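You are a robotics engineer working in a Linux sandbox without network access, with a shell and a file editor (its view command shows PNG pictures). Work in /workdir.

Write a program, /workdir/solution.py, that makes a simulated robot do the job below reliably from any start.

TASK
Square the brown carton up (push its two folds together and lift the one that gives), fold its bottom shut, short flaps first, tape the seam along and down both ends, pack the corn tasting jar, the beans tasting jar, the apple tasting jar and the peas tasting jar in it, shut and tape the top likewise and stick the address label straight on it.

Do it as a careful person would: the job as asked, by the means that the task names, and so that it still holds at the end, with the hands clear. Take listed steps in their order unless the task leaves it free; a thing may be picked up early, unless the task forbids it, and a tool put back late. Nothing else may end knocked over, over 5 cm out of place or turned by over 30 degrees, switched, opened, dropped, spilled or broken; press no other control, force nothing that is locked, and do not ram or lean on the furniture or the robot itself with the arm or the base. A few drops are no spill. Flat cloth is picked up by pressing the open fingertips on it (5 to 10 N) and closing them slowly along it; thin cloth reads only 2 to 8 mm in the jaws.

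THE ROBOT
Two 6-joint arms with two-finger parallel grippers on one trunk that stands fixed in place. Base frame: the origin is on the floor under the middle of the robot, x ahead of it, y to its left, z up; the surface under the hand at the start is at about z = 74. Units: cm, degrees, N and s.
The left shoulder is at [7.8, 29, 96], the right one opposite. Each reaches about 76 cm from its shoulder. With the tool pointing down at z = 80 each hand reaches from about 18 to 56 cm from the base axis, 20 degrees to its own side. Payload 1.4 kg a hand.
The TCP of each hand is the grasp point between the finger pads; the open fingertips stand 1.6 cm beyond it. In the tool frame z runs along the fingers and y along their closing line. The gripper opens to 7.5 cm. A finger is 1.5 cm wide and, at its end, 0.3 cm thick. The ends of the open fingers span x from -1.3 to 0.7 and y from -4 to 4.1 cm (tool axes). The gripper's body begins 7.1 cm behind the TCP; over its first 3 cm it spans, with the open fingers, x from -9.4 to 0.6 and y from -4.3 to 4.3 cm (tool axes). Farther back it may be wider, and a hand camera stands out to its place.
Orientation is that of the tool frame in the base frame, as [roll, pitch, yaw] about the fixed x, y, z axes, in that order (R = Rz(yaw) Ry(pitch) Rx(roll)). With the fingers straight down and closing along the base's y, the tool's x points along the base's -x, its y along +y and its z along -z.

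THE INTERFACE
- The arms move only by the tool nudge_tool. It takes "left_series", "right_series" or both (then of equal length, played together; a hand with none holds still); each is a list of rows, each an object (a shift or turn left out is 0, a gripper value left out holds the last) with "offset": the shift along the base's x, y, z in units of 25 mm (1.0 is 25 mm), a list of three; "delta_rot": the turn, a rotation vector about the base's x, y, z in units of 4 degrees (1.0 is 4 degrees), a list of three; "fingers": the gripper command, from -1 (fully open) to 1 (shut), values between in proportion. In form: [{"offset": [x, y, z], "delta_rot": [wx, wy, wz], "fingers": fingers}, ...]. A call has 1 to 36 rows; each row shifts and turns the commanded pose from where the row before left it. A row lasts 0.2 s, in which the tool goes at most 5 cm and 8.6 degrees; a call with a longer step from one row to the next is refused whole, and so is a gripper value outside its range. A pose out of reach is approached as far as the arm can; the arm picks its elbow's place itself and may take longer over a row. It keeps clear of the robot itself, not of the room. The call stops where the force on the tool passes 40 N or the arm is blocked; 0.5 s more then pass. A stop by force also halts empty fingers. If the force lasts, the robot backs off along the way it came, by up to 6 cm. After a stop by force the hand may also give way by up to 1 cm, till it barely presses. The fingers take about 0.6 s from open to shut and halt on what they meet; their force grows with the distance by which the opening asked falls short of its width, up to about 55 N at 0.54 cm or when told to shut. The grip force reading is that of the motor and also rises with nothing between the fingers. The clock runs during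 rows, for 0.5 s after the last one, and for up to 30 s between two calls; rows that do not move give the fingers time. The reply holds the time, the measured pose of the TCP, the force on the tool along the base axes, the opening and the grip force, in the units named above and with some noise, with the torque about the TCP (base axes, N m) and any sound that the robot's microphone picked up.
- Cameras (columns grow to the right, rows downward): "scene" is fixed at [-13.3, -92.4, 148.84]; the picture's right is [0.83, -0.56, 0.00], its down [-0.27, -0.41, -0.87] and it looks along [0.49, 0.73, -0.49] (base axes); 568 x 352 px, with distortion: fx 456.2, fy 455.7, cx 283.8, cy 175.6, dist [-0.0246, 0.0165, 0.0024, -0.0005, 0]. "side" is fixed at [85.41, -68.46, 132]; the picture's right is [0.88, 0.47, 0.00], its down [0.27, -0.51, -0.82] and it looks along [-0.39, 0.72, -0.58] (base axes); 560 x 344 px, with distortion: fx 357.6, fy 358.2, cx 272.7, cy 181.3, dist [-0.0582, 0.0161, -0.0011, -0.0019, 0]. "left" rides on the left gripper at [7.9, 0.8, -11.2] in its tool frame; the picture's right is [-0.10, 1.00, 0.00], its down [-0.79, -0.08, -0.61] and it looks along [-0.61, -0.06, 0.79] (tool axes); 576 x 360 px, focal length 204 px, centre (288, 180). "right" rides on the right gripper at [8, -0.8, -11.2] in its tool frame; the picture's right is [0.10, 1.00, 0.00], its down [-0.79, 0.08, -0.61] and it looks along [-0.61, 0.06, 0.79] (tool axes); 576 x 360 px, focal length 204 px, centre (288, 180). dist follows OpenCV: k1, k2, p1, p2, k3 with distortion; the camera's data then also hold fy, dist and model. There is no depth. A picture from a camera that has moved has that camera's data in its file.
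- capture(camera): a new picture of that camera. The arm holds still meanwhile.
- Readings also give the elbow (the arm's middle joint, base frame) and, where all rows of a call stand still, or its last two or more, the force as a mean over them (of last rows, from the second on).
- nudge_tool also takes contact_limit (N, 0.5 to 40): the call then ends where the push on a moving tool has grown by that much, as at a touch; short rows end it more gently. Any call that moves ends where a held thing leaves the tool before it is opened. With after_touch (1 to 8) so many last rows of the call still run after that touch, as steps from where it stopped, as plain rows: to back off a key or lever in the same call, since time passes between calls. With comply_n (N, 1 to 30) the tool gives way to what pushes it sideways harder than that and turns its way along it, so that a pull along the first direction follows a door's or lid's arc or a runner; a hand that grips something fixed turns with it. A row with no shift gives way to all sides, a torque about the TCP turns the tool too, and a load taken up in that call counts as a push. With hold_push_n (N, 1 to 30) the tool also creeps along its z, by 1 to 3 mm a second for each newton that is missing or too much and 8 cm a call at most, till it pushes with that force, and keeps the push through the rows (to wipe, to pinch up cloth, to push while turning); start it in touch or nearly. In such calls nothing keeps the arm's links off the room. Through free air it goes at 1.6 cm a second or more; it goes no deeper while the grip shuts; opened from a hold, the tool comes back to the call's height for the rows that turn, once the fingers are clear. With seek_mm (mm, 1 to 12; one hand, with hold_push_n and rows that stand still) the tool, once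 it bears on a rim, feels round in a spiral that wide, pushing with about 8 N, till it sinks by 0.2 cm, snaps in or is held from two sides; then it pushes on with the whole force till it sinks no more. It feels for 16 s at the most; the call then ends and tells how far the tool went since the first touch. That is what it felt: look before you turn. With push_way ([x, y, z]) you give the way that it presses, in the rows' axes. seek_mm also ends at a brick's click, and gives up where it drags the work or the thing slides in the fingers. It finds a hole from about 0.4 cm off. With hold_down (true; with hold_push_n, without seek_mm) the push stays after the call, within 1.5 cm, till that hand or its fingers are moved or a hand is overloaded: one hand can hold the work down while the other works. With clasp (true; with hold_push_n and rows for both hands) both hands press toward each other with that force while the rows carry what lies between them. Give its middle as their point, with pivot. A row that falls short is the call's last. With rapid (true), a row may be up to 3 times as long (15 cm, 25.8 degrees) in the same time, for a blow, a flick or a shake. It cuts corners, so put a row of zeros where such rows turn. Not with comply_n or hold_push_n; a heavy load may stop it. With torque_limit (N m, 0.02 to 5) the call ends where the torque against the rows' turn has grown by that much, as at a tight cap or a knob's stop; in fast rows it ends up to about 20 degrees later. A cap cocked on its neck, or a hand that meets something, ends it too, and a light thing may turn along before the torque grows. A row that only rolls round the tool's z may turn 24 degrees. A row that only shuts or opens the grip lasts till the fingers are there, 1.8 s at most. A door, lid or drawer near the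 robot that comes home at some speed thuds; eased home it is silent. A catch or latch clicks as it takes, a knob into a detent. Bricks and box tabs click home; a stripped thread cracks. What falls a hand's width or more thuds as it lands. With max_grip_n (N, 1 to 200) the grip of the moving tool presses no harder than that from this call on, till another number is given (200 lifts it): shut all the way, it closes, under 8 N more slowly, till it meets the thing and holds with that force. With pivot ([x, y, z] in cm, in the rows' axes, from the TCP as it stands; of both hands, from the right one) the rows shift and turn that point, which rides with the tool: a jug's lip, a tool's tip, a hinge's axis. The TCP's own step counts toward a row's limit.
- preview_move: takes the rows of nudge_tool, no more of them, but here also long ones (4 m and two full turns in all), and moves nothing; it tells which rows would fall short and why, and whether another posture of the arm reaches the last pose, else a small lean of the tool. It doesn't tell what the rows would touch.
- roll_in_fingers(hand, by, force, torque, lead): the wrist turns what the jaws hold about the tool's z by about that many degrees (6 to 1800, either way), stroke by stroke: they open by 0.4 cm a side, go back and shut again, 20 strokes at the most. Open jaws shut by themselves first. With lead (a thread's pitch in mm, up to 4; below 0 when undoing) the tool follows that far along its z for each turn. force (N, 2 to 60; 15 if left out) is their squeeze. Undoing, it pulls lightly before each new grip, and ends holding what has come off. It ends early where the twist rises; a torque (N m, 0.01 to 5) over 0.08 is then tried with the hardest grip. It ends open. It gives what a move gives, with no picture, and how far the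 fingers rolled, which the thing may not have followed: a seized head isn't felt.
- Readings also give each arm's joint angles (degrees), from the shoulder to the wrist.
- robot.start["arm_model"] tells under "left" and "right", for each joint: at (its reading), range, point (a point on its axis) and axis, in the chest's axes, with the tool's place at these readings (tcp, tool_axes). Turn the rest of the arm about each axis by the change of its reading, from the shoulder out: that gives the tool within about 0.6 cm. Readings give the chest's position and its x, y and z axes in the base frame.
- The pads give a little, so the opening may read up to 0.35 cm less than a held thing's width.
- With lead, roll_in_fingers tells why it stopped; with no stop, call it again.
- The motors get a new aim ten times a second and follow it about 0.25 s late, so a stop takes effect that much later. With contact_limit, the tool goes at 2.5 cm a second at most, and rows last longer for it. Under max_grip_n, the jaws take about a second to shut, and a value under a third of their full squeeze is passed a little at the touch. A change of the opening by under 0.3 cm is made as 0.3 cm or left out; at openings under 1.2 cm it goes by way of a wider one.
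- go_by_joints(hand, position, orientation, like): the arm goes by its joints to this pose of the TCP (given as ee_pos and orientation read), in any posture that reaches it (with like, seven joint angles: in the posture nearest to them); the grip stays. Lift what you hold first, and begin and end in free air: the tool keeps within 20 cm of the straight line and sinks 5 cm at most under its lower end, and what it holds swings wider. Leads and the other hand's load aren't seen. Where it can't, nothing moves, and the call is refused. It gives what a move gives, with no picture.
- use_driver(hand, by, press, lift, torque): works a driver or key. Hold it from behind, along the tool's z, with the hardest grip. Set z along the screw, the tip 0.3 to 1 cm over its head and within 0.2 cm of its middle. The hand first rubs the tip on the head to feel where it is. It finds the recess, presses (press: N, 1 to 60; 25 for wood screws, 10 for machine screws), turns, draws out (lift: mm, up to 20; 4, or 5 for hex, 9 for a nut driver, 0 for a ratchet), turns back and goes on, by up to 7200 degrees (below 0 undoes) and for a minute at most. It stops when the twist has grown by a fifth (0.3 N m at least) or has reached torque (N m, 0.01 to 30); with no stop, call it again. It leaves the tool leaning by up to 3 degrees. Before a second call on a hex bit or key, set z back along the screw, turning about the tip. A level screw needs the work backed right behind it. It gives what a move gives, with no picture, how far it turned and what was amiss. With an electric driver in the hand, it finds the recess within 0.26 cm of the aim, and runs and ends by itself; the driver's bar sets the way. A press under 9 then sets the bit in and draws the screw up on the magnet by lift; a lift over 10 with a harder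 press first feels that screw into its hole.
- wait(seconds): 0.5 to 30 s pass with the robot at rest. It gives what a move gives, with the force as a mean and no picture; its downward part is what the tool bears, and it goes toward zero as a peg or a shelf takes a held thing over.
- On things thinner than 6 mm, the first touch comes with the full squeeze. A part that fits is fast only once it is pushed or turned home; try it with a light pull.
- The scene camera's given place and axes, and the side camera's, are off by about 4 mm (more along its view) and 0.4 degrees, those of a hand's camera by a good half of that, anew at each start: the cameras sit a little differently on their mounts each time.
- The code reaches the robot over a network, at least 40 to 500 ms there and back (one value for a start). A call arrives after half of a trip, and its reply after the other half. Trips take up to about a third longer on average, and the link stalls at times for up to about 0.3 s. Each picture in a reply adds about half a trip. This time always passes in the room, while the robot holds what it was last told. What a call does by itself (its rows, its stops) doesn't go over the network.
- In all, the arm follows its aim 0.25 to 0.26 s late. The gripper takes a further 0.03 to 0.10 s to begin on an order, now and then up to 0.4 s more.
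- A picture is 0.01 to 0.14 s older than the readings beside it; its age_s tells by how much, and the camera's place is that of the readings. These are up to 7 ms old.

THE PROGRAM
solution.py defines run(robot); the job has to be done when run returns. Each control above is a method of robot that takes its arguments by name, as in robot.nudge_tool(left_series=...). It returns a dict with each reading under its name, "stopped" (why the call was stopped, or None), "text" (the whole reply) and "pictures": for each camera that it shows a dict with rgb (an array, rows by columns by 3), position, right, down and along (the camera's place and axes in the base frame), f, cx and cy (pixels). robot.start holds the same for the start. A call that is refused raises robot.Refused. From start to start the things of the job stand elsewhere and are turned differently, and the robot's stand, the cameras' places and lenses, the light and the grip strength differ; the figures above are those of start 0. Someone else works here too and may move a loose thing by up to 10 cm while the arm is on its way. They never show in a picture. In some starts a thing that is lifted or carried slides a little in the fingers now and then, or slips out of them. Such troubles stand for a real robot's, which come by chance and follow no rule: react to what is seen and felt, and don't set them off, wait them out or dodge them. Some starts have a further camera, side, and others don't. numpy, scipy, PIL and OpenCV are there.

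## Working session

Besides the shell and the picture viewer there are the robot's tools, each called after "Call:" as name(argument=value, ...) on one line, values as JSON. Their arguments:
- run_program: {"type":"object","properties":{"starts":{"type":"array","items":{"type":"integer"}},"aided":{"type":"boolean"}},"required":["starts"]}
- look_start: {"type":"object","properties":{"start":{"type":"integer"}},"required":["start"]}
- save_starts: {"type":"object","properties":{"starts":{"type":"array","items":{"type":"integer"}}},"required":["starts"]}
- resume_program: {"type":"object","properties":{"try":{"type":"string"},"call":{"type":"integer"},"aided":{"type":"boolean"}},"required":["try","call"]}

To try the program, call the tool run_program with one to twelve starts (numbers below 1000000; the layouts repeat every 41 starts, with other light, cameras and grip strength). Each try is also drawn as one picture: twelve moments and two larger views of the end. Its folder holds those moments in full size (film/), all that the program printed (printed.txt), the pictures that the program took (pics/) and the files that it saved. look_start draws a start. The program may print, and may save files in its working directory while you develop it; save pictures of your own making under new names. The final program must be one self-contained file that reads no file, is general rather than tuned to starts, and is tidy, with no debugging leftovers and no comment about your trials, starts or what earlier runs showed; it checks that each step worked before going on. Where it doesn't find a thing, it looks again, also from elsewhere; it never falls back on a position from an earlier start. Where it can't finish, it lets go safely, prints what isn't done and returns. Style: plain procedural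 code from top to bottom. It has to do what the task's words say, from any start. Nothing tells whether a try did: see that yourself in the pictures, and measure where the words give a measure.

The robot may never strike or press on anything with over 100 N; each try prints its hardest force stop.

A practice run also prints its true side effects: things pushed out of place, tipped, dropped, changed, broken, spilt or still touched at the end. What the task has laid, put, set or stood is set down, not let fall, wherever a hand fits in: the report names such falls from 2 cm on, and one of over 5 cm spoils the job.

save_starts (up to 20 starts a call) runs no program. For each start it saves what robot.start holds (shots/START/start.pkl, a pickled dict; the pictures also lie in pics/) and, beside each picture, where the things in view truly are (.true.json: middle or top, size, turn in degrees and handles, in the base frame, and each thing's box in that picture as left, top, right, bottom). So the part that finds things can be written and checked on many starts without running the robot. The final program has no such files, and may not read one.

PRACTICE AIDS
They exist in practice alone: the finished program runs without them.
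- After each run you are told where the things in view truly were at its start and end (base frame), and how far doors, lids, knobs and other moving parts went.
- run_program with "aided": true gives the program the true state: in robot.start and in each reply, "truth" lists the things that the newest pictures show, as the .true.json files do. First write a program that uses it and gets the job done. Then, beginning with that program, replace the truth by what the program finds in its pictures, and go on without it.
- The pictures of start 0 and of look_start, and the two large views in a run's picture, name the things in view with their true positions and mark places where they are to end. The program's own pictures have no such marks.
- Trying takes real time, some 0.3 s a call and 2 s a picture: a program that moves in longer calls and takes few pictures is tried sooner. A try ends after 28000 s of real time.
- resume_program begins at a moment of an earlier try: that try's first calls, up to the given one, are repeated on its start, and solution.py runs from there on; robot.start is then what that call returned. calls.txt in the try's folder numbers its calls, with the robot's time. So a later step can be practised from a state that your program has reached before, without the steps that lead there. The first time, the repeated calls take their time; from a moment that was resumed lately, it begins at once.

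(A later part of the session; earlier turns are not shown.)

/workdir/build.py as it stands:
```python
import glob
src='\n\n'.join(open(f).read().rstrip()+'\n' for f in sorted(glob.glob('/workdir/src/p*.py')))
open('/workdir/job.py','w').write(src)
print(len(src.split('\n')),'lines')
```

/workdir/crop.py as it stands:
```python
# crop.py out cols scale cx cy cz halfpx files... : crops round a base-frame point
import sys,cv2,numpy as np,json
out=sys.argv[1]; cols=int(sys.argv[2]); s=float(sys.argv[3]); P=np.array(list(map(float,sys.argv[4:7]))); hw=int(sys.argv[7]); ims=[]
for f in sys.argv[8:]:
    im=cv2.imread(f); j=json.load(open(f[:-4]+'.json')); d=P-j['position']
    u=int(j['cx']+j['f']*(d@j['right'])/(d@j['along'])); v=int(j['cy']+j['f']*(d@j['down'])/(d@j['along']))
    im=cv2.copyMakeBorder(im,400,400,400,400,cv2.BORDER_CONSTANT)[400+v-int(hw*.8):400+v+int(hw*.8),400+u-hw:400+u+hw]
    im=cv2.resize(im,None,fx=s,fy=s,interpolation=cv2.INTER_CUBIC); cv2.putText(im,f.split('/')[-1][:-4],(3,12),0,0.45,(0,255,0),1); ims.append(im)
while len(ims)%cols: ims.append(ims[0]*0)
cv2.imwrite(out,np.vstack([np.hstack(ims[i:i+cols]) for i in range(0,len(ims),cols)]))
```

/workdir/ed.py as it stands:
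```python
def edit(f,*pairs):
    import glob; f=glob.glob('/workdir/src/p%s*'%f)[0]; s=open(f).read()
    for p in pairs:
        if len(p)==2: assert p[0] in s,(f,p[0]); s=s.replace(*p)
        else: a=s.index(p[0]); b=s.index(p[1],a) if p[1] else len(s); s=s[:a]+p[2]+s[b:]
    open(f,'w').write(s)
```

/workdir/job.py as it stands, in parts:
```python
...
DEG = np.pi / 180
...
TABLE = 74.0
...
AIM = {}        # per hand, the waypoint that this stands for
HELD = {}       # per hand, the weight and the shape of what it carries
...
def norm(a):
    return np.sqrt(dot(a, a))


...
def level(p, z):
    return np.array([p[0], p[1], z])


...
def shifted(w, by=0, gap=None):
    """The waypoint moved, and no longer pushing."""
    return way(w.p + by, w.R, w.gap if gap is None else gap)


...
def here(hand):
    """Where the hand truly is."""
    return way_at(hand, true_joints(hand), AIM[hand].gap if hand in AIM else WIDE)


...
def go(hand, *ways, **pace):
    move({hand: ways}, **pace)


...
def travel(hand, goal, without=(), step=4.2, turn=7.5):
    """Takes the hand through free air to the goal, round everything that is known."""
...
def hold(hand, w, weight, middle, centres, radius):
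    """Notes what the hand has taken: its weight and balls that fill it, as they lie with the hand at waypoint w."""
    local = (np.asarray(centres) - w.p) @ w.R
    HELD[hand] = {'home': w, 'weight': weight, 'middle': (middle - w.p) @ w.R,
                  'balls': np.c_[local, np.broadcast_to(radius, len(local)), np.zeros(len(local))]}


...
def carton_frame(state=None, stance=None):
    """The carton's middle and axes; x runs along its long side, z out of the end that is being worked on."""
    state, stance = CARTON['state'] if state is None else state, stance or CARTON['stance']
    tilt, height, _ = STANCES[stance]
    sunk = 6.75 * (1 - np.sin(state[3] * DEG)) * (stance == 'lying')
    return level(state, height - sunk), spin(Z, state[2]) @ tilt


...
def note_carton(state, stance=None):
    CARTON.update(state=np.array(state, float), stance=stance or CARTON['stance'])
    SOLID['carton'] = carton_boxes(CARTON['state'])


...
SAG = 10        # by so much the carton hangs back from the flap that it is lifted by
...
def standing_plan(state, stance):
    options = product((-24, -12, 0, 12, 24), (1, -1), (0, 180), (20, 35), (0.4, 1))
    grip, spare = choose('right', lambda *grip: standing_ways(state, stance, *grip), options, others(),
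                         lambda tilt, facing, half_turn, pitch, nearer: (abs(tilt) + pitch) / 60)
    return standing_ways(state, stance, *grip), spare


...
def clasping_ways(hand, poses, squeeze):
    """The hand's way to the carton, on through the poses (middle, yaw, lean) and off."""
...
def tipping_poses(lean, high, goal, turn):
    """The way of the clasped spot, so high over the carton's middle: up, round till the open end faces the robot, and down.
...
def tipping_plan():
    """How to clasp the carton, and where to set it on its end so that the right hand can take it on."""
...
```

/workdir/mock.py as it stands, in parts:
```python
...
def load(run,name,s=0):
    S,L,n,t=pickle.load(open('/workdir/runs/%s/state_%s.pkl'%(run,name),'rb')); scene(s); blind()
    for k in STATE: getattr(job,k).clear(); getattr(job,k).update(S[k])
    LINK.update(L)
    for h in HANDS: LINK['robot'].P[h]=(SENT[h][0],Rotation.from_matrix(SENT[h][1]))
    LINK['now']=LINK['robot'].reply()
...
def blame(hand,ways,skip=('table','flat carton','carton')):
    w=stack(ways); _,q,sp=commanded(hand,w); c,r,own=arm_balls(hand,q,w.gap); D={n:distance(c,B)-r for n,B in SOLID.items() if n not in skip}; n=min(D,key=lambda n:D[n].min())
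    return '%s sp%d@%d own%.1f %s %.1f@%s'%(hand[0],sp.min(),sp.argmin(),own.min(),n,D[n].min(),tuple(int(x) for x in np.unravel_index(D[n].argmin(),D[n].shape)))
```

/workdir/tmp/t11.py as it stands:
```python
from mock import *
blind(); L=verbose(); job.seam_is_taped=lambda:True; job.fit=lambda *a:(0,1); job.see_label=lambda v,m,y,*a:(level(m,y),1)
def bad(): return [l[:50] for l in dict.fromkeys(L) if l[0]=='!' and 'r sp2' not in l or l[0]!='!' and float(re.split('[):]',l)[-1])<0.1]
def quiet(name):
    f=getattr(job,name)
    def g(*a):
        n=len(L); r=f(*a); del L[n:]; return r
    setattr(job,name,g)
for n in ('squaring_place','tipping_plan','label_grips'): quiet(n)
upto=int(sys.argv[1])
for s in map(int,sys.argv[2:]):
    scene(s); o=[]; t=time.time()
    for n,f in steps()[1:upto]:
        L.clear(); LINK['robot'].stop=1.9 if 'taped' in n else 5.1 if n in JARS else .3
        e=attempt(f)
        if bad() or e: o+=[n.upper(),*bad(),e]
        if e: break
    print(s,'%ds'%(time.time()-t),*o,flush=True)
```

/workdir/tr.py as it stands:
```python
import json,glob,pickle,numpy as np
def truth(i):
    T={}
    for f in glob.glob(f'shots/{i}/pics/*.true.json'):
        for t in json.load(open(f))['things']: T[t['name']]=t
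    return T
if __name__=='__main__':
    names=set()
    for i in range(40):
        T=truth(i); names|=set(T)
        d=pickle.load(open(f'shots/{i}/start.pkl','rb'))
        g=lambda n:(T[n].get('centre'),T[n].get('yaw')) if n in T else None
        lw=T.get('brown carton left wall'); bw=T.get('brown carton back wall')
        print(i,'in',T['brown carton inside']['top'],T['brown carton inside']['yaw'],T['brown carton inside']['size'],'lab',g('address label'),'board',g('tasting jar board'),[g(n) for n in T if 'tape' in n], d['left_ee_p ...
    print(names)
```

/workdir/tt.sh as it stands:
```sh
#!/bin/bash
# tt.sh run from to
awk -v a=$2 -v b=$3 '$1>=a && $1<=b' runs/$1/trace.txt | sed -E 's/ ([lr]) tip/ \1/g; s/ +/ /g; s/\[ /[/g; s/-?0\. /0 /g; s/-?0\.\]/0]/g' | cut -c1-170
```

```bash
cd /workdir && grep -v -e '->' runs/124_start62/log.txt | cut -c1-130
```

```text
see 0.44 n153 t284 est 46.7 -23.0 y-26 s87 46 -4 -4 3 | true d0.2 0.3 0.1 r0 0 1 s87 49 -5 2 0
see 0.49 n162 t303 est 47.0 -22.8 y-26 s89 65 -6 94 2 | true d0.1 0.1 0.1 r0 0 0 s88 65 -5 96 0
== short n165 t315
see 0.46 n170 t317 est 47.0 -22.8 y-26 s88 100 -6 91 2 | true d0.2 0.2 0.1 r0 0 0 s88 100 -5 100 0
see 0.47 n185 t341 est 46.9 -22.8 y-26 s87 80 32 80 -1 | true d0.1 0.2 0.1 r0 0 1 s87 88 32 80 0
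see 0.46 n198 t359 est 45.6 -22.3 y-33 s90 82 25 84 30 | true d0.3 0.2 0.1 r0 0 0 s90 84 26 84 29
see 0.51 n208 t394 est 45.7 -22.3 y-32 s90 87 52 88 49 | true d0.3 0.2 0.1 r0 0 0 s89 87 52 87 52
== folded n209 t396
see 0.47 n215 t402 est 45.8 -22.4 y-32 s88 85 52 87 51 | true d0.1 0.3 0.1 r0 0 0 s89 87 52 87 52
see 0.50 n224 t415 est 48.2 -19.7 y-9 s90 86 51 86 53 | true d0.2 0.3 0.1 r0 0 1 s89 87 52 87 51
see 0.47 n230 t419 est 48.2 -19.7 y-8 s89 86 51 87 51 | true d0.2 0.3 0.1 r0 0 0 s89 87 52 87 51
see 0.49 n239 t431 est 48.3 -19.9 y-7 s90 85 51 86 49 | true d0.3 0.3 0.1 r0 0 0 s89 87 51 87 51
inhand gun 0.41 [ 0.1  0.1 -0.5] [ 0. -0. -0.]
see 0.52 n252 t447 est 48.4 -19.7 y-8 s89 85 52 86 51 | true d0.2 0.2 0.1 r0 0 1 s89 87 51 87 51
inhand gun 0.42 [ 0.2 -0.  -0.2] [ 0.  1. -0.]
see 0.46 n260 t461 est 48.3 -20.1 y-7 s89 90 90 90 91 | true d0.3 0.4 0.1 r0 0 0 s89 90 90 90 90
  NOTE 282 heard: snap
inhand gun 0.46 [ 0.2 -0.  -0.2] [ 0. -0.  0.]
see 0.42 n295 t551 est 48.4 -19.9 y-8 s90 90 90 90 89 | true d0.2 0.4 0.1 r0 0 1 s89 90 90 90 90
shown [1.45 1.47 1.46 1.54 1.46 1.45]
shown [1.19 1.25 1.17 1.17 1.26 1.21]
== taped n296 t552
see 0.42 n302 t559 est 48.4 -19.9 y-7 s88 90 90 91 89 | true d0.2 0.3 0.1 r0 0 0 s89 90 90 90 90
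see 0.44 n312 t579 est 33.4 -16.6 y-5 s90 -1 0 0 -2 | true d0.3 0.2 0.0 r0 0 2 s89 0 1 1 1
see 0.52 n317 t584 est 33.5 -16.5 y-4 s89 0 0 -3 -1 | true d0.2 0.1 -0.0 r0 0 1 s89 0 1 1 1
  STOP 320 stopped in row 3 (right hand): the held thing left the tool; the commanded pose 
see 0.49 n333 t621 est 45.5 -19.5 y1 s89 1 0 -3 2 | true d0.3 0.2 0.0 r0 0 0 s89 1 1 -1 1
== turned n334 t623
see 0.51 n345 t640 est 45.5 -19.6 y1 s88 1 0 0 2 | true d0.3 0.3 0.0 r0 0 -1 s89 1 1 -1 1
see 0.52 n354 t655 est 45.6 -19.6 y1 s89 1 -2 -1 2 | true d0.2 0.4 0.0 r0 0 0 s89 1 1 -1 1
== corn n355 t657
FAILED beans n365 RuntimeError('the jar is lost from sight') pack_jar:1963 take_jar:1887 approach:998 <lambda>:1887 look_again:990
== failed n365 t669
end n369 t669 est 45.6 -19.6 y1 s89 1 -2 -1 2 | true d0.2 0.4 0.0 r0 0 0 s89 1 1 -1 1
```

```bash
cd /workdir && ./tt.sh 124_start62 296 366 | cut -c1-150 | head -40; ls runs/124_start62/pics | grep scene.png | tail -9 | tr '\n' ' '; cat src/p9_pack.py
```

```text
297 travel l[51.6 -7.1 91.3] d[0.2 0 0.1] F[-2 1 0] T[0.1 0 0 ] w7.5
298 travel r[46.9 -33.4 90.8] d[-0.5 -0.3 -0.5] F[1 0 0] T[0 0.1 0 ] w7.5
303 travel r[47.1 -33.4 90.9] d[-0.4 -0.4 -0.4] F[-2 0 0] T[0 0 0] w7.5
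304 carry l[51.6 -8.2 86.4] d[0.7 0.7 0.2] F[-2 5 2] T[-0.2 0.1 -0.3] w7.4 r[47.6 -32. 86.1] d[-0.2 -0.9 -0.1] F[0 -5 1] T[0.2 0.1 0.3] w7.5
305 carry l[51.5 -8.1 86.6] d[0.5 0.8 0.3] F[2 12 1] T[-0.3 0.2 -0.6] w7.4 r[47.7 -32. 86. ] d[-0.1 -0.9 -0.2] F[-2 -11 0] T[0.3 0 0.7] w7.4
306 carry l[36.2 -4.8 83. ] d[0.3 0.9 0.3] F[3 10 2] T[-0.7 0.1 0.1] w7.4 r[35.9 -28.8 82.6] d[-0.5 -0.7 -0.1] F[0 -9 2] T[0.7 0 -0.1] w7.4
307 carry l[36.2 -3.5 84.7] d[0.3 0.2 0 ] F[-1 1 -1] T[0 0 0] w7.5 r[36. -30.4 84.3] d[-0.4 -0.3 -0.4] F[1 -1 0] T[0 0 0] w7.5
308 travel l[31.5 27.6 96.2] d[0.3 0 0.1] F[0 0 1] T[0 0 0] w7.5
309 travel r[30.8 -18.9 96.4] d[-0.4 -0.6 -0.4] F[-1 -1 -1] T[0 0 0] w7.5
313 travel r[21.2 -16.1 96.6] d[-0.2 -0.6 -0.3] F[-1 1 0] T[0 0 0] w7.5
318 travel r[21.3 -16. 96.7] d[-0.2 -0.5 -0.2] F[0 0 0] T[0 0 0] w7.5
319 stand_up r[27.5 -16.5 93.1] d[-0.1 -0.6 -0.1] F[0 1 0] T[0 0 0] w7.5
321 set_jaws r[27.8 -16. 93.4] d[0.1 0 0.2] F[-1 1 1] T[0 -0.1 0 ] w2.2
321 set_jaws r[27.8 -16. 93.4] d[0.1 0 0.2] F[-1 1 1] T[0 -0.1 0 ] w2.2
322 stand_up r[29.1 -16.1 95.3] d[0 0 -0.1] F[0 0 -1] T[0 0 0] w2.2
323 set_jaws r[29.9 -16. 96.7] d[0.6 0.1 1.2] F[1 0 4] T[0 -0.4 0.1] w0.4
324 stand_up r[45.7 -18.2 93.3] d[0 0 0] F[-2 0 -2] T[0 -0.1 0 ] w0.3
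326 travel r[36.9 -19.4 88.8] d[0 -0.1 0 ] F[-1 0 0] T[0 0.1 0 ] w0.3
327 stand_up r[36.5 -19.1 86.3] d[-0.4 0.3 1.4] F[-3 -7 32] T[-0.2 0.3 0 ] w0.3
328 set_jaws r[36.8 -19.2 84.8] d[-0.1 0.1 -0.1] F[0 0 0] T[0 0 0] w4.0
329 stand_up r[33.8 -19.5 90.2] d[-0.1 0 -0.1] F[2 0 -1] T[0 0 0] w4.0
330 travel r[45.1 -22.1 91.7] d[-0.1 0.1 0 ] F[-3 -1 -1] T[0 0 0] w7.5
335 travel r[36.1 5.5 85.7] d[0.1 -0.4 0 ] F[-2 -2 0] T[0 0 0] w7.5
336 settle jar 1 [35.9 5.8 0 ] 0.60
337 travel r[36.3 5.5 85.7] d[0.1 -0.2 0 ] F[0 0 -1] T[0 0 0] w7.5
338 take_jar r[36.2 5.8 78.4] d[0.1 0.1 0.2] F[-1 0 0] T[0 0 0] w7.5
339 set_jaws r[36.2 5.8 78.4] d[0.1 0.1 0.2] F[0 2 3] T[0.1 0 0 ] w5.1
340 take_jar r[36.1 5.6 85.6] d[-0.1 -0.2 -0.1] F[1 2 -1] T[0 0 0] w5.1
341 travel r[42. -19.5 95.8] d[0 0 0.1] F[1 0 -1] T[0 0 0] w5.1
346 travel r[42.1 -19.7 95.8] d[0 0 0.1] F[0 0 -2] T[0 0 0] w5.1
347 pack_jar r[49.1 -16. 85.5] d[-0.2 0 0.1] F[-2 -1 -2] T[0 0 0] w5.1
348 set_jar_down r[49.1 -15.9 79.8] d[-0.1 0 0.2] F[2 0 -2] T[0 0 0] w5.1
349 set_jar_down r[49.1 -16. 78.2] d[-0.1 -0.1 0.1] F[0 0 5] T[-0.1 0 0 ] w5.1
350 set_jaws r[49.1 -16. 78.1] d[-0.1 -0.1 0 ] F[-2 0 0] T[0 0 0] w6.1
351 pack_jar r[41.8 -19.7 95.6] d[-0.2 0 -0.1] F[-1 0 -1] T[0 0 0] w6.1
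356 travel r[33.8 -2.9 85.8] d[-0.3 -0.1 0.1] F[-2 -1 0] T[0 0 -0.1] w7.5
357 settle jar 1 [34.4 -1.7 0 ] 0.32
357 settle jar 1 [39.9 -0.9 0 ] 0.27
357 settle jar 1 [34.8 4. 0 ] 0.19
357 settle jar 1 [31.8 4.7 0 ] 0.23
328_scene.png 337_scene.png 347_scene.png 352_scene.png 369_scene.png 381_scene.png 390_scene.png 397_scene.png 405_scene.png # ---------------------------------------------------------------- packing

SLOTS = ((3.8, 3.2), (-3.8, 3.2), (3.8, -3.2), (-3.8, -3.2))
JAR_GRIP = 79.8
JAR_TURNS = np.arange(-90, 91, 15)


def jar_ways(hand, place, turn, lean):
    """The hand above and at a jar that stands at this place."""
    ahead = bearing(place - SHOULDER[hand])
    R = tool(ahead + turn, lean)
    at = way(footing(place) + JAR_GRIP * Z + 0.3 * level(R[:, 0], 0), R, WIDE)
    return [way(at.p + 7.5 * Z, spin(heading(ahead + 90), -7) @ R, WIDE), shifted(at, 2.5 * Z), at]


def jar_rooms(hand, jar, places, lean):
    """For each place and each turn of the hand, the room that it has at the jar."""
    plans = [jar_ways(hand, place, turn, lean) for place in places for turn in JAR_TURNS]
    rooms = room(hand, plans, solids('table', jar), other=[way_at(OTHER[hand], PARK[OTHER[hand]], WIDE)])
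    return np.minimum(rooms, 2).reshape(len(places), -1) - np.abs(JAR_TURNS) / 300 - lean / 80


def jar_grip(hand, jar, place, lean):
    return jar_ways(hand, place, JAR_TURNS[jar_rooms(hand, jar, [place], lean).argmax()], lean)


def take_jar(hand, jar, lean):
    for _ in range(3):
        *above, at = approach(hand, lambda: jar_grip(hand, jar, PLACE[jar], lean), lambda _: look_again(jar, hand))
        go(hand, above[1], at, step=1.2)
        if 4.3 < set_jaws(hand, 0, 5, max_grip_n=200) < 5.7:
            foot = footing(PLACE[jar])
            hold(hand, at, 1.5, foot + 77.9 * Z, [foot + 77.2 * Z], 2.7)
            del SOLID[jar]
            go(hand, *[shifted(w, gap=0) for w in above[::-1]], step=1.5)
            return
        set_jaws(hand, WIDE)
        go(hand, *above[::-1])
    need(False, 'the %s jar is not gripped' % jar)


def over_foot(hand, foot, R):
    """The waypoint, turned so, at which the held jar stands on this footing."""
    return way(foot + 77.9 * Z - R @ HELD[hand]['middle'], R, 0)


def set_jar_down(hand, down, gap):
    go(hand, shifted(down, 1.5 * Z), step=1.2)
    go(hand, down, way(down.p, down.R, 0, -3.5 * Z), step=0.3)
    del HELD[hand]
    AIM[hand] = down
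    set_jaws(hand, gap)


def relay_plan(jar):
    """The room that there is, where the left hand passes the jar on (None: it need not), and how it leans."""
    direct = jar_rooms('right', jar, [PLACE[jar]], 0).max()
    if direct > 0.7:
        return direct, None, 0
    spots = np.array(list(product(range(21, 48, 2), range(-18, 18, 2), [TABLE + 2])))
    off_board = distance(spots, [box(level(PLACE['board'], TABLE), (9, 8.5, 20), spin(Z, PLACE['board'][2]))])
    spots = spots[(on_table(spots) > 4) & (np.abs(off_board) > 3.2) & (distance(spots, solids('table', 'board', jar)) > 4)]
    spots = spots[(norm(spots - SHOULDER['right']) < 53) & (norm(spots - SHOULDER['left']) < 58)]
    spots = [PLACE[jar], *spots[::1 + len(spots) // 40]]
    right, plans = jar_rooms('right', jar, spots, 0).max(1), [(direct, None, 0)]
    for lean in (0, 12, 24, 36):
        left = jar_rooms('left', jar, spots, lean).max(1)
        plans += [(min(left[0], left[k], right[k]), spots[k], lean) for k in range(1, len(spots))]
    return max(plans, key=lambda plan: plan[0])


def relay_jar(jar, spot, lean):
    park('right')
    take_jar('left', jar, lean)
    *above, at = jar_grip('left', jar, spot, lean)
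    travel('left', shifted(above[0], gap=0), step=3)
    set_jar_down('left', over_foot('left', footing(spot), at.R), WIDE)
    note(jar, spot)
    go('left', *above[::-1], step=1.5)
    park('left')


def slot_ways(slot):
    """The right hand's way in over the flaps and down with the jar, its camera over the nearer long flap."""
    def plan(ahead, lean):
        entry = level(origin + ahead * axes[:, 0], 97.3)
        return [way(entry, spin(across, -lean) @ R, 0), way(entry - 6 * Z, spin(across, -lean / 3) @ R, 0),
                shifted(down, 7.3 * Z), down]

    origin, axes = carton_frame()
    R, across = tool(CARTON['state'][2] - 90 * np.sign(slot[1])), heading(bearing(origin - SHOULDER['right']) + 90)
    down = over_foot('right', level(origin + axes @ level(slot, 0), -0.1), R)
    return plan(*choose('right', plan, product((-3.5, -2), (0, 6, 12, 18)), others(), lambda ahead, lean: lean / 30)[0])


def pack_jar(slot):
    """Packs the next jar, or first one that stands in its way."""
    plans = []
    for jar in JARS:
        if jar in PLACE and not (plans and plans[-1][0] > 0.6):
            plans.append(relay_plan(jar) + (jar,))
    _, spot, lean, jar = max(plans, key=lambda plan: plan[0])
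    if spot is not None:
        relay_jar(jar, spot, lean)
    take_jar('right', jar, 0)
    *above, down = approach('right', lambda: slot_ways(slot), see_from_here)
    go('right', *above, step=1.2, turn=4)
    set_jar_down('right', down, 6.1)
    del PLACE[jar]
    go('right', *[shifted(w, gap=6.1) for w in above[::-1]], step=1.5, turn=4)
    views = [look('right')] + fixed_views()
    see_carton('right', 0.7, 6, views)
    origin, axes = carton_frame()
    _, score = fit(views[:1], lambda x: placed(KINDS['jar'].shape, level(origin + axes @ level(x, 0), 0), axes), slot, [0.6, 0.6])
    need(score > 0.2, 'the %s jar is not seen standing in the carton' % jar)
```

```bash
cd /workdir && P=runs/124_start62/pics; python3 crop.py tmp/m.png 3 2.2 37 -6 80 80 $P/352_scene.png $P/369_scene.png $P/381_scene.png $P/353_side.png $P/370_side.png $P/382_side.png; cat > tmp/t21.py <<'E'
from mock import *
load('124_start62','taped'); o=tipping_plan(); print(o)
for h in HANDS: print(blame(h,clasping_ways(h,tipping_poses(*o),8)))
note_carton(np.r_[33.5,-16.5,-4,90,0,0,0,0],'on end'); W,sp=standing_plan(CARTON['state'],'on end'); print(sp,blame('right',W)); [print(w.p.round(1),w.R[:,2].round(2),w.R[:,0].round(2)) for w in W]
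E
./py tmp/t21.py
```

```text
(66, 2.2, array([ 34.39, -16.93,   1.2 ]), 74)
l sp4@10 own7.1 beans 0.9@(13, 0)
r sp18@1 own9.3 gun 15.7@(1, 9)
1.616785647876722 r sp8@0 own2.6 peas 13.0@(8, 0)
[ 20.5 -14.   97.7] [ 0.78 -0.26 -0.56] [-0.24 -0.96  0.12]
[ 26.3 -16.   94.1] [ 0.78 -0.26 -0.56] [-0.24 -0.96  0.12]
[ 27.8 -16.1  96.3] [ 0.78 -0.26 -0.56] [-0.24 -0.96  0.12]
[ 33.  -16.7  99.6] [ 0.78 -0.26 -0.56] [-0.24 -0.96  0.12]
[ 37.2 -17.2  99.5] [ 0.61 -0.25 -0.75] [-0.2  -0.97  0.16]
[ 41.4 -17.6  97.9] [ 0.4  -0.24 -0.89] [-0.16 -0.97  0.19]
[ 45.4 -18.   94.8] [ 0.15 -0.22 -0.96] [-0.1  -0.97  0.2 ]
[ 36.9 -19.4  90.4] [-0.01  0.21 -0.98] [-0.03  0.98  0.21]
[ 36.9 -19.4  85.9] [-0.01  0.21 -0.98] [-0.03  0.98  0.21]
[ 33.9 -19.5  91.9] [-0.01  0.21 -0.98] [-0.03  0.98  0.21]
```

View /workdir/tmp/m.png

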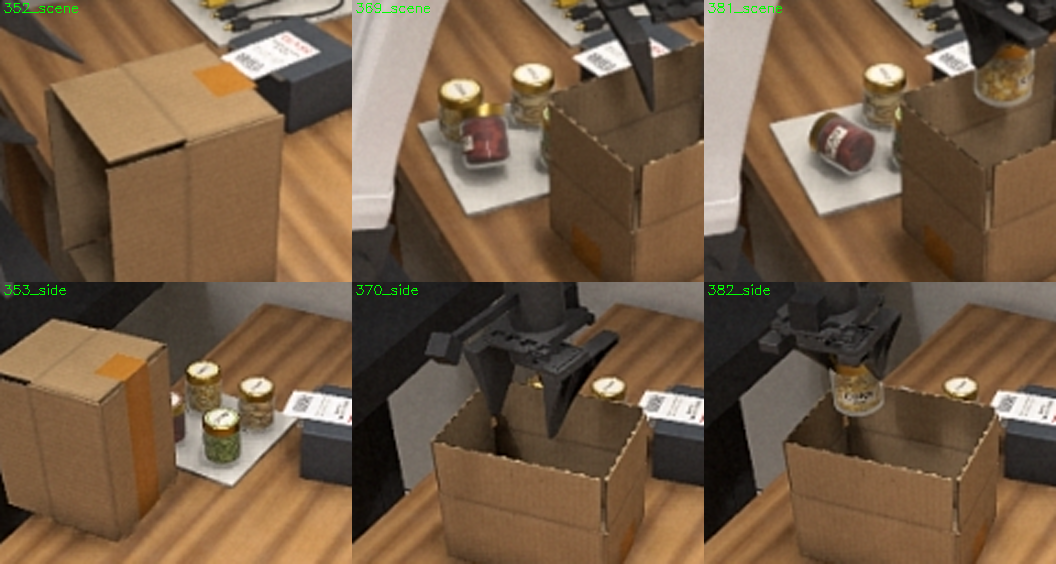

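```bash
cd /workdir && cat > tmp/e.py <<'E'
from ed import edit
edit(5,("    hold('right', down, 0.7,","    del HELD['right']",'''    origin, axes = carton_frame()
    balls = level(origin, TABLE) + np.array(list(product(range(-8, 9, 4), np.linspace(-5.4, 5.4, 4), (1.5, 8)))) @ axes.T
    hold('right', down, 0.7, origin, balls - np.outer(norm((balls - down.p) * [1, 1, 0]), np.tan(SAG * DEG) * Z), 2.5)
    travel('right', above, without=['carton'], step=2, turn=5)
    for up in (2.7, 2, 1.3, 0.6):
        go('right', shifted(down, up * Z), step=0.6)
        if here('right').p[2] - AIM['right'].p[2] > 0.45:
            break
'''),("shifted(down, 4.5 * Z)","shifted(down, 5.5 * Z)"))
E
./py tmp/e.py && python3 build.py; (./py tmp/t11.py 7 21 19 37 0 > tmp/o1.txt &  ./py tmp/t11.py 7 35 34 38 3 > tmp/o2.txt; wait); cat tmp/o1.txt tmp/o2.txt | cut -c1-250; cat src/pa*
```

```text
2131 lines
21 26s TURNED !carry:1587 l sp1 own6.6 ap12.7 
19 36s
37 18s
0 8s
35 11s
34 16s
38 12s
3 10s
# ---------------------------------------------------------------- labelling

LABEL = block((0, 0, 0), (5, 3, 0.01))
DROOP = 8       # by so much a pinched label hangs below the line of the fingers


def label_spot():
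    """Where the label belongs, as (x, y, yaw): on the left half of the top, along the seam."""
    return CARTON['state'][:3] + 3.3 * heading(CARTON['state'][2] + 90)


def label_way(tip, yaw, tilt, skew, roll, gap=0):
    """The left hand with its fingertips above and below the near end of a label that slopes down by tilt."""
    R = spin(Z, yaw) @ spin(Y, tilt) @ tool(skew, 90, roll)
    return way(tip - R @ [-0.3, 0, 1.6], R, gap)


def peeling_ways(*grip):
    yaw = PLACE['label'][2]
    at = label_way(level(PLACE['label'], 81.7) - 3.4 * heading(yaw), yaw, *grip, 4)
    lifted = [shifted(at, up * Z - back * heading(yaw), 0) for back, up in ((2, 2), (4, 6), (4, 11))]
    return [shifted(at, -5 * at.R[:, 2]), at] + lifted


def laying_ways(place, tilt, *grip):
    """The way from above the place, down about the label's far edge till it lies there, and out from under it."""
    ex, far_edge = heading(place[2]), level(place, carton_top()[2]) + 5 * heading(place[2])
    laid = [label_way(far_edge + 8.35 * (np.sin(slope) * Z - np.cos(slope) * ex), place[2], tilt, *grip)
            for slope in np.linspace(tilt + DROOP, 6, 4) * DEG]
    clear = [shifted(laid[-1], up * Z - back * ex, 1.3) for back, up in ((0, 0.4), (3.5, 0.6), (5, 5))]
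    return [label_way(far_edge - 8.35 * ex + 9 * Z, place[2], tilt - 20, *grip), shifted(laid[0], 1.5 * Z)] + laid + clear


def label_grips():
    """How the left hand is to be held (tilt, skew, roll) at the feeder and over the carton."""
    found = []
    for grip in product(range(-60, 31, 15), (90, -90)):
        peel, peel_room = choose('left', peeling_ways, [(tilt, *grip) for tilt in range(15, 61, 5)], solids('label'),
                                 lambda tilt, *_: tilt / 60, near=[SOLID['label']])
        lay, lay_room = choose('left', lambda *grip: laying_ways(label_spot(), *grip),
                               [(tilt, *grip) for tilt in range(20, 41, 5)], solids('carton'),
                               lambda tilt, *_: tilt / 60, near=[SOLID['carton']])
        found.append((min(peel_room, lay_room, 1) - abs(grip[0]) / 100 - peel[0] / 200, peel, lay))
    return max(found)[1:]


def see_label(views, middle, yaw, slope, loose):
    """Where (x, y, yaw) the label is that should be there and slope so, and how well it is seen."""
    def model(x):
        return placed(LABEL, x[:3], spin(Z, x[3]) @ spin(Y, x[4]))

    x, score = fit(views, model, np.r_[middle, yaw, slope], [0.5, 0.5, 0.3 * loose, 4, 3 * loose])
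    return level(x, x[3]), score


def fetch_label():
    """Peels the label off and holds it over the carton; returns the ways that lay it there."""
    for _ in range(3):
        _, at, *lifted = approach('left', lambda: peeling_ways(*label_grips()[0]), lambda hand: look_again('label', hand))
        peel, grip = label_grips()
        go('left', at, step=1)
        set_jaws('left', 0, 5, max_grip_n=200)
        go('left', *lifted, step=0.6)
        free_end = spin(Z, PLACE['label'][2]) @ spin(Y, peel[0] + DROOP) @ (7.5 * X)
        hold('left', at, 0, at.p, [at.p + free_end], 2.7)
        aimed, slope = label_spot(), grip[0] - 20 + DROOP
        travel('left', laying_ways(aimed, *grip)[0], step=3)
        middle = AIM['left'].p + AIM['left'].R @ [-0.3, 0, 1.6] + spin(Z, aimed[2]) @ spin(Y, slope) @ (3.4 * X)
        del HELD['left']
        SOLID['held label'] = [box(middle, [5, 3, 2], spin(Z, aimed[2]))]
        views = [glance('right', middle, 24, turn) for turn in (0, 50)] + fixed_views()
        del SOLID['held label']
        seen, score = see_label(views, middle, aimed[2], slope, 1)
        if score > 0.3:
            see_carton(None, 0.7, 1, views)
            return laying_ways(label_spot() - seen + level(middle, aimed[2]), *grip)[1:]
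    need(False, 'the label is not gripped')


def rubbing_ways(start, end, gap, turns):
    """The right hand's way down on the label, along it and up."""
    def plan(turn, lean):
        R = tool(place[2] + turn, lean)
        spots = [level(place, carton_top()[2]) + along * heading(place[2]) for along in (start, end)]
        first, last = (way(spot - R @ [0.6, 0, 1.6], R, gap, -9 * Z, spot) for spot in spots)
        return [shifted(first, 4 * Z), shifted(first, 0.7 * Z), first, last, shifted(last, 0.7 * Z), shifted(last, 4 * Z)]

    place = label_spot()
    return plan(*choose('right', plan, product(turns, range(15, 56, 5)), others(),
                        lambda turn, lean: (abs(turn) + abs(lean - 50)) / 100, near=[SOLID['carton']], other=[AIM['left']])[0])


def stick_label():
    *laid, opened, out, clear = fetch_label()
    go('left', *laid, step=0.4)
    above, *pressed, _, _ = rubbing_ways(3, 2, 2.5, range(0, 106, 15))
    travel('right', above)
    go('right', *pressed, step=0.6)
    go('left', opened, opened, opened, out, step=0.4)
    go('left', clear, step=1)
    go('right', shifted(pressed[-1], 0.7 * Z), above, step=1)
    park('left')
    for gap, start, end in ((3.6, 2, -4.4), (3.6, 4.4, -1), (1.2, 4.4, -4.4)):
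        ways = rubbing_ways(start, end, gap, (0, 15))
        travel('right', ways[0])
        go('right', *ways[1:], step=0.5)
    views = [glance('right', carton_top(), 24)] + fixed_views()
    see_carton('right', 0.7, 1, views)
    aimed = label_spot()
    seen, score = see_label(views, level(aimed, carton_top()[2]), aimed[2], 0, 0)
    need(score > 0.3 and (np.abs(seen - aimed) < [1.5, 1.5, 6]).all(), 'the label does not lie straight on the carton')
```

Call:
run_program(starts=[82,83,85,87,101,103,116,118,119,92], aided=true)

```text
start 82: the program ran to its end; ended at 953 s after 509 calls; force stops 0; side effects: none; picture: runs/125_start82/film.png
truly, at the start (base frame, cm): brown carton middle [53.9, -12.5, 74.2], turned -87.0 degrees; corn tasting jar middle [47.7, 7.6, 77.9], turned 75.0 degrees; brown carton inside top [49.9, -12.7, 81.1], turned -87.0 degrees; beans tasting jar middle [50.0, 16.2, 77.9], turned 75.0 degrees; apple tasting jar middle [39.4, 9.8, 77.9], turned 75.0 degrees; peas tasting jar middle [41.7, 18.5, 77.9], turned 75.0 degrees; address label middle [60.7, 15.8, 81.5], turned -85.0 degrees; tasting jar board middle [44.7, 13.0, 74.4], turned 75.0 degrees; brown carton left bottom flap middle [46.2, -10.1, 74.8], turned to 0.0 degrees (shut 90.0, open 0.0); brown carton front bottom flap middle [45.9, -12.9, 74.2], turned to 0.0 degrees (shut 90.0, open 0.0); brown carton back bottom flap middle [46.5, -26.3, 75.0], turned to 0.0 degrees (shut 90.0, open 0.0); brown carton left wall middle [53.8, -9.7, 74.8], turned to 2.0 degrees (shut 90.0, open 0.0); brown carton right bottom flap middle [47.0, -29.1, 74.4], turned to -0.0 degrees (shut 90.0, open 0.0); brown carton back wall middle [54.5, -26.0, 75.0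], turned to 178.0 degrees (shut 90.0, open 0.0); brown carton right wall middle [54.6, -28.8, 74.4], turned to 2.0 degrees (shut 90.0, open 0.0); brown carton left top flap middle [61.4, -9.4, 74.8], turned to 0.0 degrees (shut 90.0, open 0.0)
truly, at the end (base frame, cm): brown carton middle [46.0, -22.7, 78.7], turned -172.0 degrees; corn tasting jar middle [48.7, -11.5, 77.8], turned 42.0 degrees; beans tasting jar middle [41.1, -12.5, 77.8], turned -11.0 degrees; apple tasting jar middle [49.5, -18.2, 77.8], turned 145.0 degrees; peas tasting jar middle [42.0, -19.2, 77.8], turned 116.0 degrees; address label middle [60.7, 15.8, 81.5], turned -85.0 degrees; brown carton right top flap middle [35.6, -17.1, 86.4], turned to -1.5 degrees (shut 90.0, open 0.0); brown carton back top flap middle [44.5, -9.0, 86.7], turned to 0.7 degrees (shut 90.0, open 0.0); brown carton front top flap middle [46.2, -24.2, 86.4], turned to -24.9 degrees (shut 90.0, open 0.0); brown carton right wall middle [35.7, -17.1, 78.7], turned to 91.0 degrees (shut 90.0, open 0.0); brown carton left top flap middle [54.9, -14.5, 86.4], turned to -0.1 degrees (shut 90.0, open 0.0); brown carton back wall middle [44.5, -8.9, 78.7], turned to 89.0 degrees (shut 90.0, open 0.0); brown carton right bottom flap middle [39.1, -16.7, 74.5], turned to 89.7 degrees (shut 90.0, open 0.0); brown carton back bottom flap middle [44.9, -12.4, 74.2], turned to 90.0 degrees (shut 90.0, open 0.0); brown carton front bottom flap middle [45.6, -19.3, 74.2], turned to 90.0 degrees (shut 90.0, open 0.0); brown carton left wall middle [54.9, -14.6, 78.7], turned to 91.0 degrees (shut 90.0, open 0.0)
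truly, parts that move: brown carton left bottom flap turns from 90 (shut) to 0 (open) degrees: 0 at the start, 0 to 105.1 on the way, 89.7 at the end; brown carton front bottom flap turns from 90 (shut) to 0 (open) degrees: 0 at the start, -0.4 to 90.4 on the way, 90 at the end; brown carton back bottom flap turns from 90 (shut) to 0 (open) degrees: 0 at the start, -7.9 to 90.4 on the way, 90 at the end; brown carton left wall turns from 90 (shut) to 0 (open) degrees: 2 at the start, 2 to 135 on the way, 91 at the end; brown carton right bottom flap turns from 90 (shut) to 0 (open) degrees: -0 at the start, -0 to 99 on the way, 89.7 at the end; brown carton back wall turns from 90 (shut) to 0 (open) degrees: 178 at the start, 45 to 178 on the way, 89 at the end; brown carton right wall turns from 90 (shut) to 0 (open) degrees: 2 at the start, 2 to 135 on the way, 91 at the end; brown carton left top flap turns from 90 (shut) to 0 (open) degrees: 0 at the start, -0.1 to 1.4 on the way, -0.1 at the end
FAILED drawn n505 RuntimeError('the carton does not go where it is drawn') draw_carton:1354

start 83: the program ran to its end; ended at 968 s after 540 calls; force stops 0; side effects: none; picture: runs/125_start83/film.png
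truly, at the start (base frame, cm): brown carton middle [35.4, -27.9, 74.2], turned -58.0 degrees; corn tasting jar middle [39.8, 20.5, 77.9], turned -171.0 degrees; brown carton inside top [32.1, -30.0, 81.1], turned -58.0 degrees; beans tasting jar middle [30.9, 19.0, 77.9], turned -171.0 degrees; apple tasting jar middle [41.2, 12.0, 77.9], turned -171.0 degrees; peas tasting jar middle [32.3, 10.5, 77.9], turned -171.0 degrees; address label middle [52.2, 4.5, 81.5], turned -99.0 degrees; tasting jar board middle [36.0, 15.5, 74.4], turned -171.0 degrees; brown carton left wall middle [34.0, -25.6, 74.8], turned to 2.0 degrees (shut 90.0, open 0.0); brown carton left top flap middle [40.4, -21.5, 74.8], turned to 0.0 degrees (shut 90.0, open 0.0); brown carton front top flap middle [42.2, -23.6, 74.2], turned to 0.0 degrees (shut 90.0, open 0.0); brown carton left bottom flap middle [27.5, -29.7, 74.8], turned to 0.0 degrees (shut 90.0, open 0.0); brown carton front bottom flap middle [28.7, -32.2, 74.2], turned to 0.0 degrees (shut 90.0, open 0.0); label feeder middle [55.5, 4.0, 77.7], turned -99.0 degrees; brown carton back wall middle [42.7, -39.3, 75.0], turned to 178.0 degrees (shut 90.0, open 0.0); brown carton back top flap middle [49.4, -35.0, 75.0], turned to 0.0 degrees (shut 90.0, open 0.0)
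truly, at the end (base frame, cm): brown carton middle [46.4, -24.0, 78.8], turned -173.0 degrees; corn tasting jar middle [49.0, -13.8, 77.8], turned -140.0 degrees; beans tasting jar middle [41.4, -14.8, 77.8], turned 49.0 degrees; apple tasting jar middle [49.4, -19.8, 77.8], turned -157.0 degrees; peas tasting jar middle [42.1, -20.8, 77.8], turned -41.0 degrees; address label middle [52.2, 4.5, 81.5], turned -99.0 degrees; brown carton right top flap middle [35.8, -18.3, 86.4], turned to -3.7 degrees (shut 90.0, open 0.0); brown carton back top flap middle [45.0, -10.3, 86.7], turned to 1.3 degrees (shut 90.0, open 0.0); brown carton front top flap middle [46.6, -25.4, 86.5], turned to -24.1 degrees (shut 90.0, open 0.0); brown carton right wall middle [36.1, -18.3, 78.8], turned to 91.0 degrees (shut 90.0, open 0.0); brown carton back wall middle [45.0, -10.2, 78.7], turned to 89.0 degrees (shut 90.0, open 0.0); brown carton right bottom flap middle [39.5, -18.0, 74.6], turned to 89.7 degrees (shut 90.0, open 0.0); brown carton left top flap middle [55.2, -15.9, 86.4], turned to 1.1 degrees (shut 90.0, open 0.0); brown carton back bottom flap middle [45.4, -13.7, 74.2], turned to 90.0 degrees (shut 90.0, open 0.0); brown carton front bottom flap middle [46.0, -20.6, 74.2], turned to 89.9 degrees (shut 90.0, open 0.0); brown carton left wall middle [55.3, -16.0, 78.8], turned to 91.0 degrees (shut 90.0, open 0.0)
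truly, parts that move: brown carton left wall turns from 90 (shut) to 0 (open) degrees: 2 at the start, 2 to 135 on the way, 91 at the end; brown carton left top flap turns from 90 (shut) to 0 (open) degrees: 0 at the start, -0.3 to 1.3 on the way, 1.1 at the end; brown carton front top flap turns from 90 (shut) to 0 (open) degrees: 0 at the start, -42 to 0.9 on the way, -24.1 at the end; brown carton left bottom flap turns from 90 (shut) to 0 (open) degrees: 0 at the start, 0 to 104.4 on the way, 89.7 at the end; brown carton front bottom flap turns from 90 (shut) to 0 (open) degrees: 0 at the start, -1.5 to 90.4 on the way, 89.9 at the end; brown carton back wall turns from 90 (shut) to 0 (open) degrees: 178 at the start, 45 to 178 on the way, 89 at the end; brown carton back top flap turns from 90 (shut) to 0 (open) degrees: 0 at the start, 0 to 2.6 on the way, 1.3 at the end; brown carton back bottom flap turns from 90 (shut) to 0 (open) degrees: 0 at the start, -22.5 to 90.4 on the way, 90 at the end
FAILED drawn n536 RuntimeError('the carton does not go where it is drawn') draw_carton:1354

start 85: the program ran to its end; ended at 975 s after 489 calls; force stops 0; side effects: none; picture: runs/125_start85/film.png
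truly, at the start (base frame, cm): brown carton middle [34.7, -16.3, 74.2], turned -67.0 degrees; corn tasting jar middle [38.3, 6.5, 77.9], turned 91.0 degrees; brown carton inside top [31.0, -17.9, 81.1], turned -67.0 degrees; beans tasting jar middle [38.1, 15.5, 77.9], turned 91.0 degrees; apple tasting jar middle [29.7, 6.4, 77.9], turned 91.0 degrees; peas tasting jar middle [29.5, 15.4, 77.9], turned 91.0 degrees; address label middle [49.4, 12.1, 81.5], turned -108.0 degrees; brown carton left wall middle [33.6, -13.8, 74.8], turned to 2.0 degrees (shut 90.0, open 0.0); brown carton left bottom flap middle [26.6, -16.7, 74.8], turned to 0.0 degrees (shut 90.0, open 0.0); tasting jar board middle [33.9, 10.9, 74.4], turned 91.0 degrees; brown carton front bottom flap middle [27.3, -19.4, 74.2], turned to 0.0 degrees (shut 90.0, open 0.0); brown carton left top flap middle [40.7, -10.9, 74.8], turned to 0.0 degrees (shut 90.0, open 0.0); brown carton front top flap middle [42.1, -13.3, 74.2], turned to 0.0 degrees (shut 90.0, open 0.0); brown carton back wall middle [39.9, -28.8, 75.0], turned to 178.0 degrees (shut 90.0, open 0.0); brown carton back bottom flap middle [32.5, -31.9, 75.0], turned to 0.0 degrees (shut 90.0, open 0.0); label feeder middle [52.5, 11.1, 77.7], turned -108.0 degrees
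truly, at the end (base frame, cm): brown carton middle [45.0, -19.3, 78.7], turned -173.0 degrees; corn tasting jar middle [47.5, -9.9, 77.8], turned 36.0 degrees; brown carton inside top [44.2, -12.4, 74.8], turned -173.0 degrees; beans tasting jar middle [40.1, -10.8, 77.9], turned -93.0 degrees; apple tasting jar middle [48.2, -16.1, 77.8], turned -138.0 degrees; peas tasting jar middle [40.8, -16.8, 77.8], turned 108.0 degrees; address label middle [49.4, 12.1, 81.5], turned -108.0 degrees; brown carton right top flap middle [34.5, -13.7, 86.4], turned to -1.5 degrees (shut 90.0, open 0.0); brown carton back top flap middle [43.4, -5.7, 86.8], turned to 1.0 degrees (shut 90.0, open 0.0); brown carton front top flap middle [45.3, -21.6, 85.9], turned to -41.4 degrees (shut 90.0, open 0.0); brown carton right wall middle [34.6, -13.6, 78.8], turned to 90.2 degrees (shut 90.0, open 0.0); brown carton left top flap middle [53.8, -11.3, 86.4], turned to 0.6 degrees (shut 90.0, open 0.0); brown carton back wall middle [43.4, -5.6, 78.8], turned to 89.8 degrees (shut 90.0, open 0.0); brown carton right bottom flap middle [38.0, -13.2, 74.6], turned to 89.6 degrees (shut 90.0, open 0.0); brown carton front bottom flap middle [44.6, -15.9, 74.2], turned to 89.7 degrees (shut 90.0, open 0.0); brown carton back bottom flap middle [43.8, -9.0, 74.2], turned to 90.0 degrees (shut 90.0, open 0.0)
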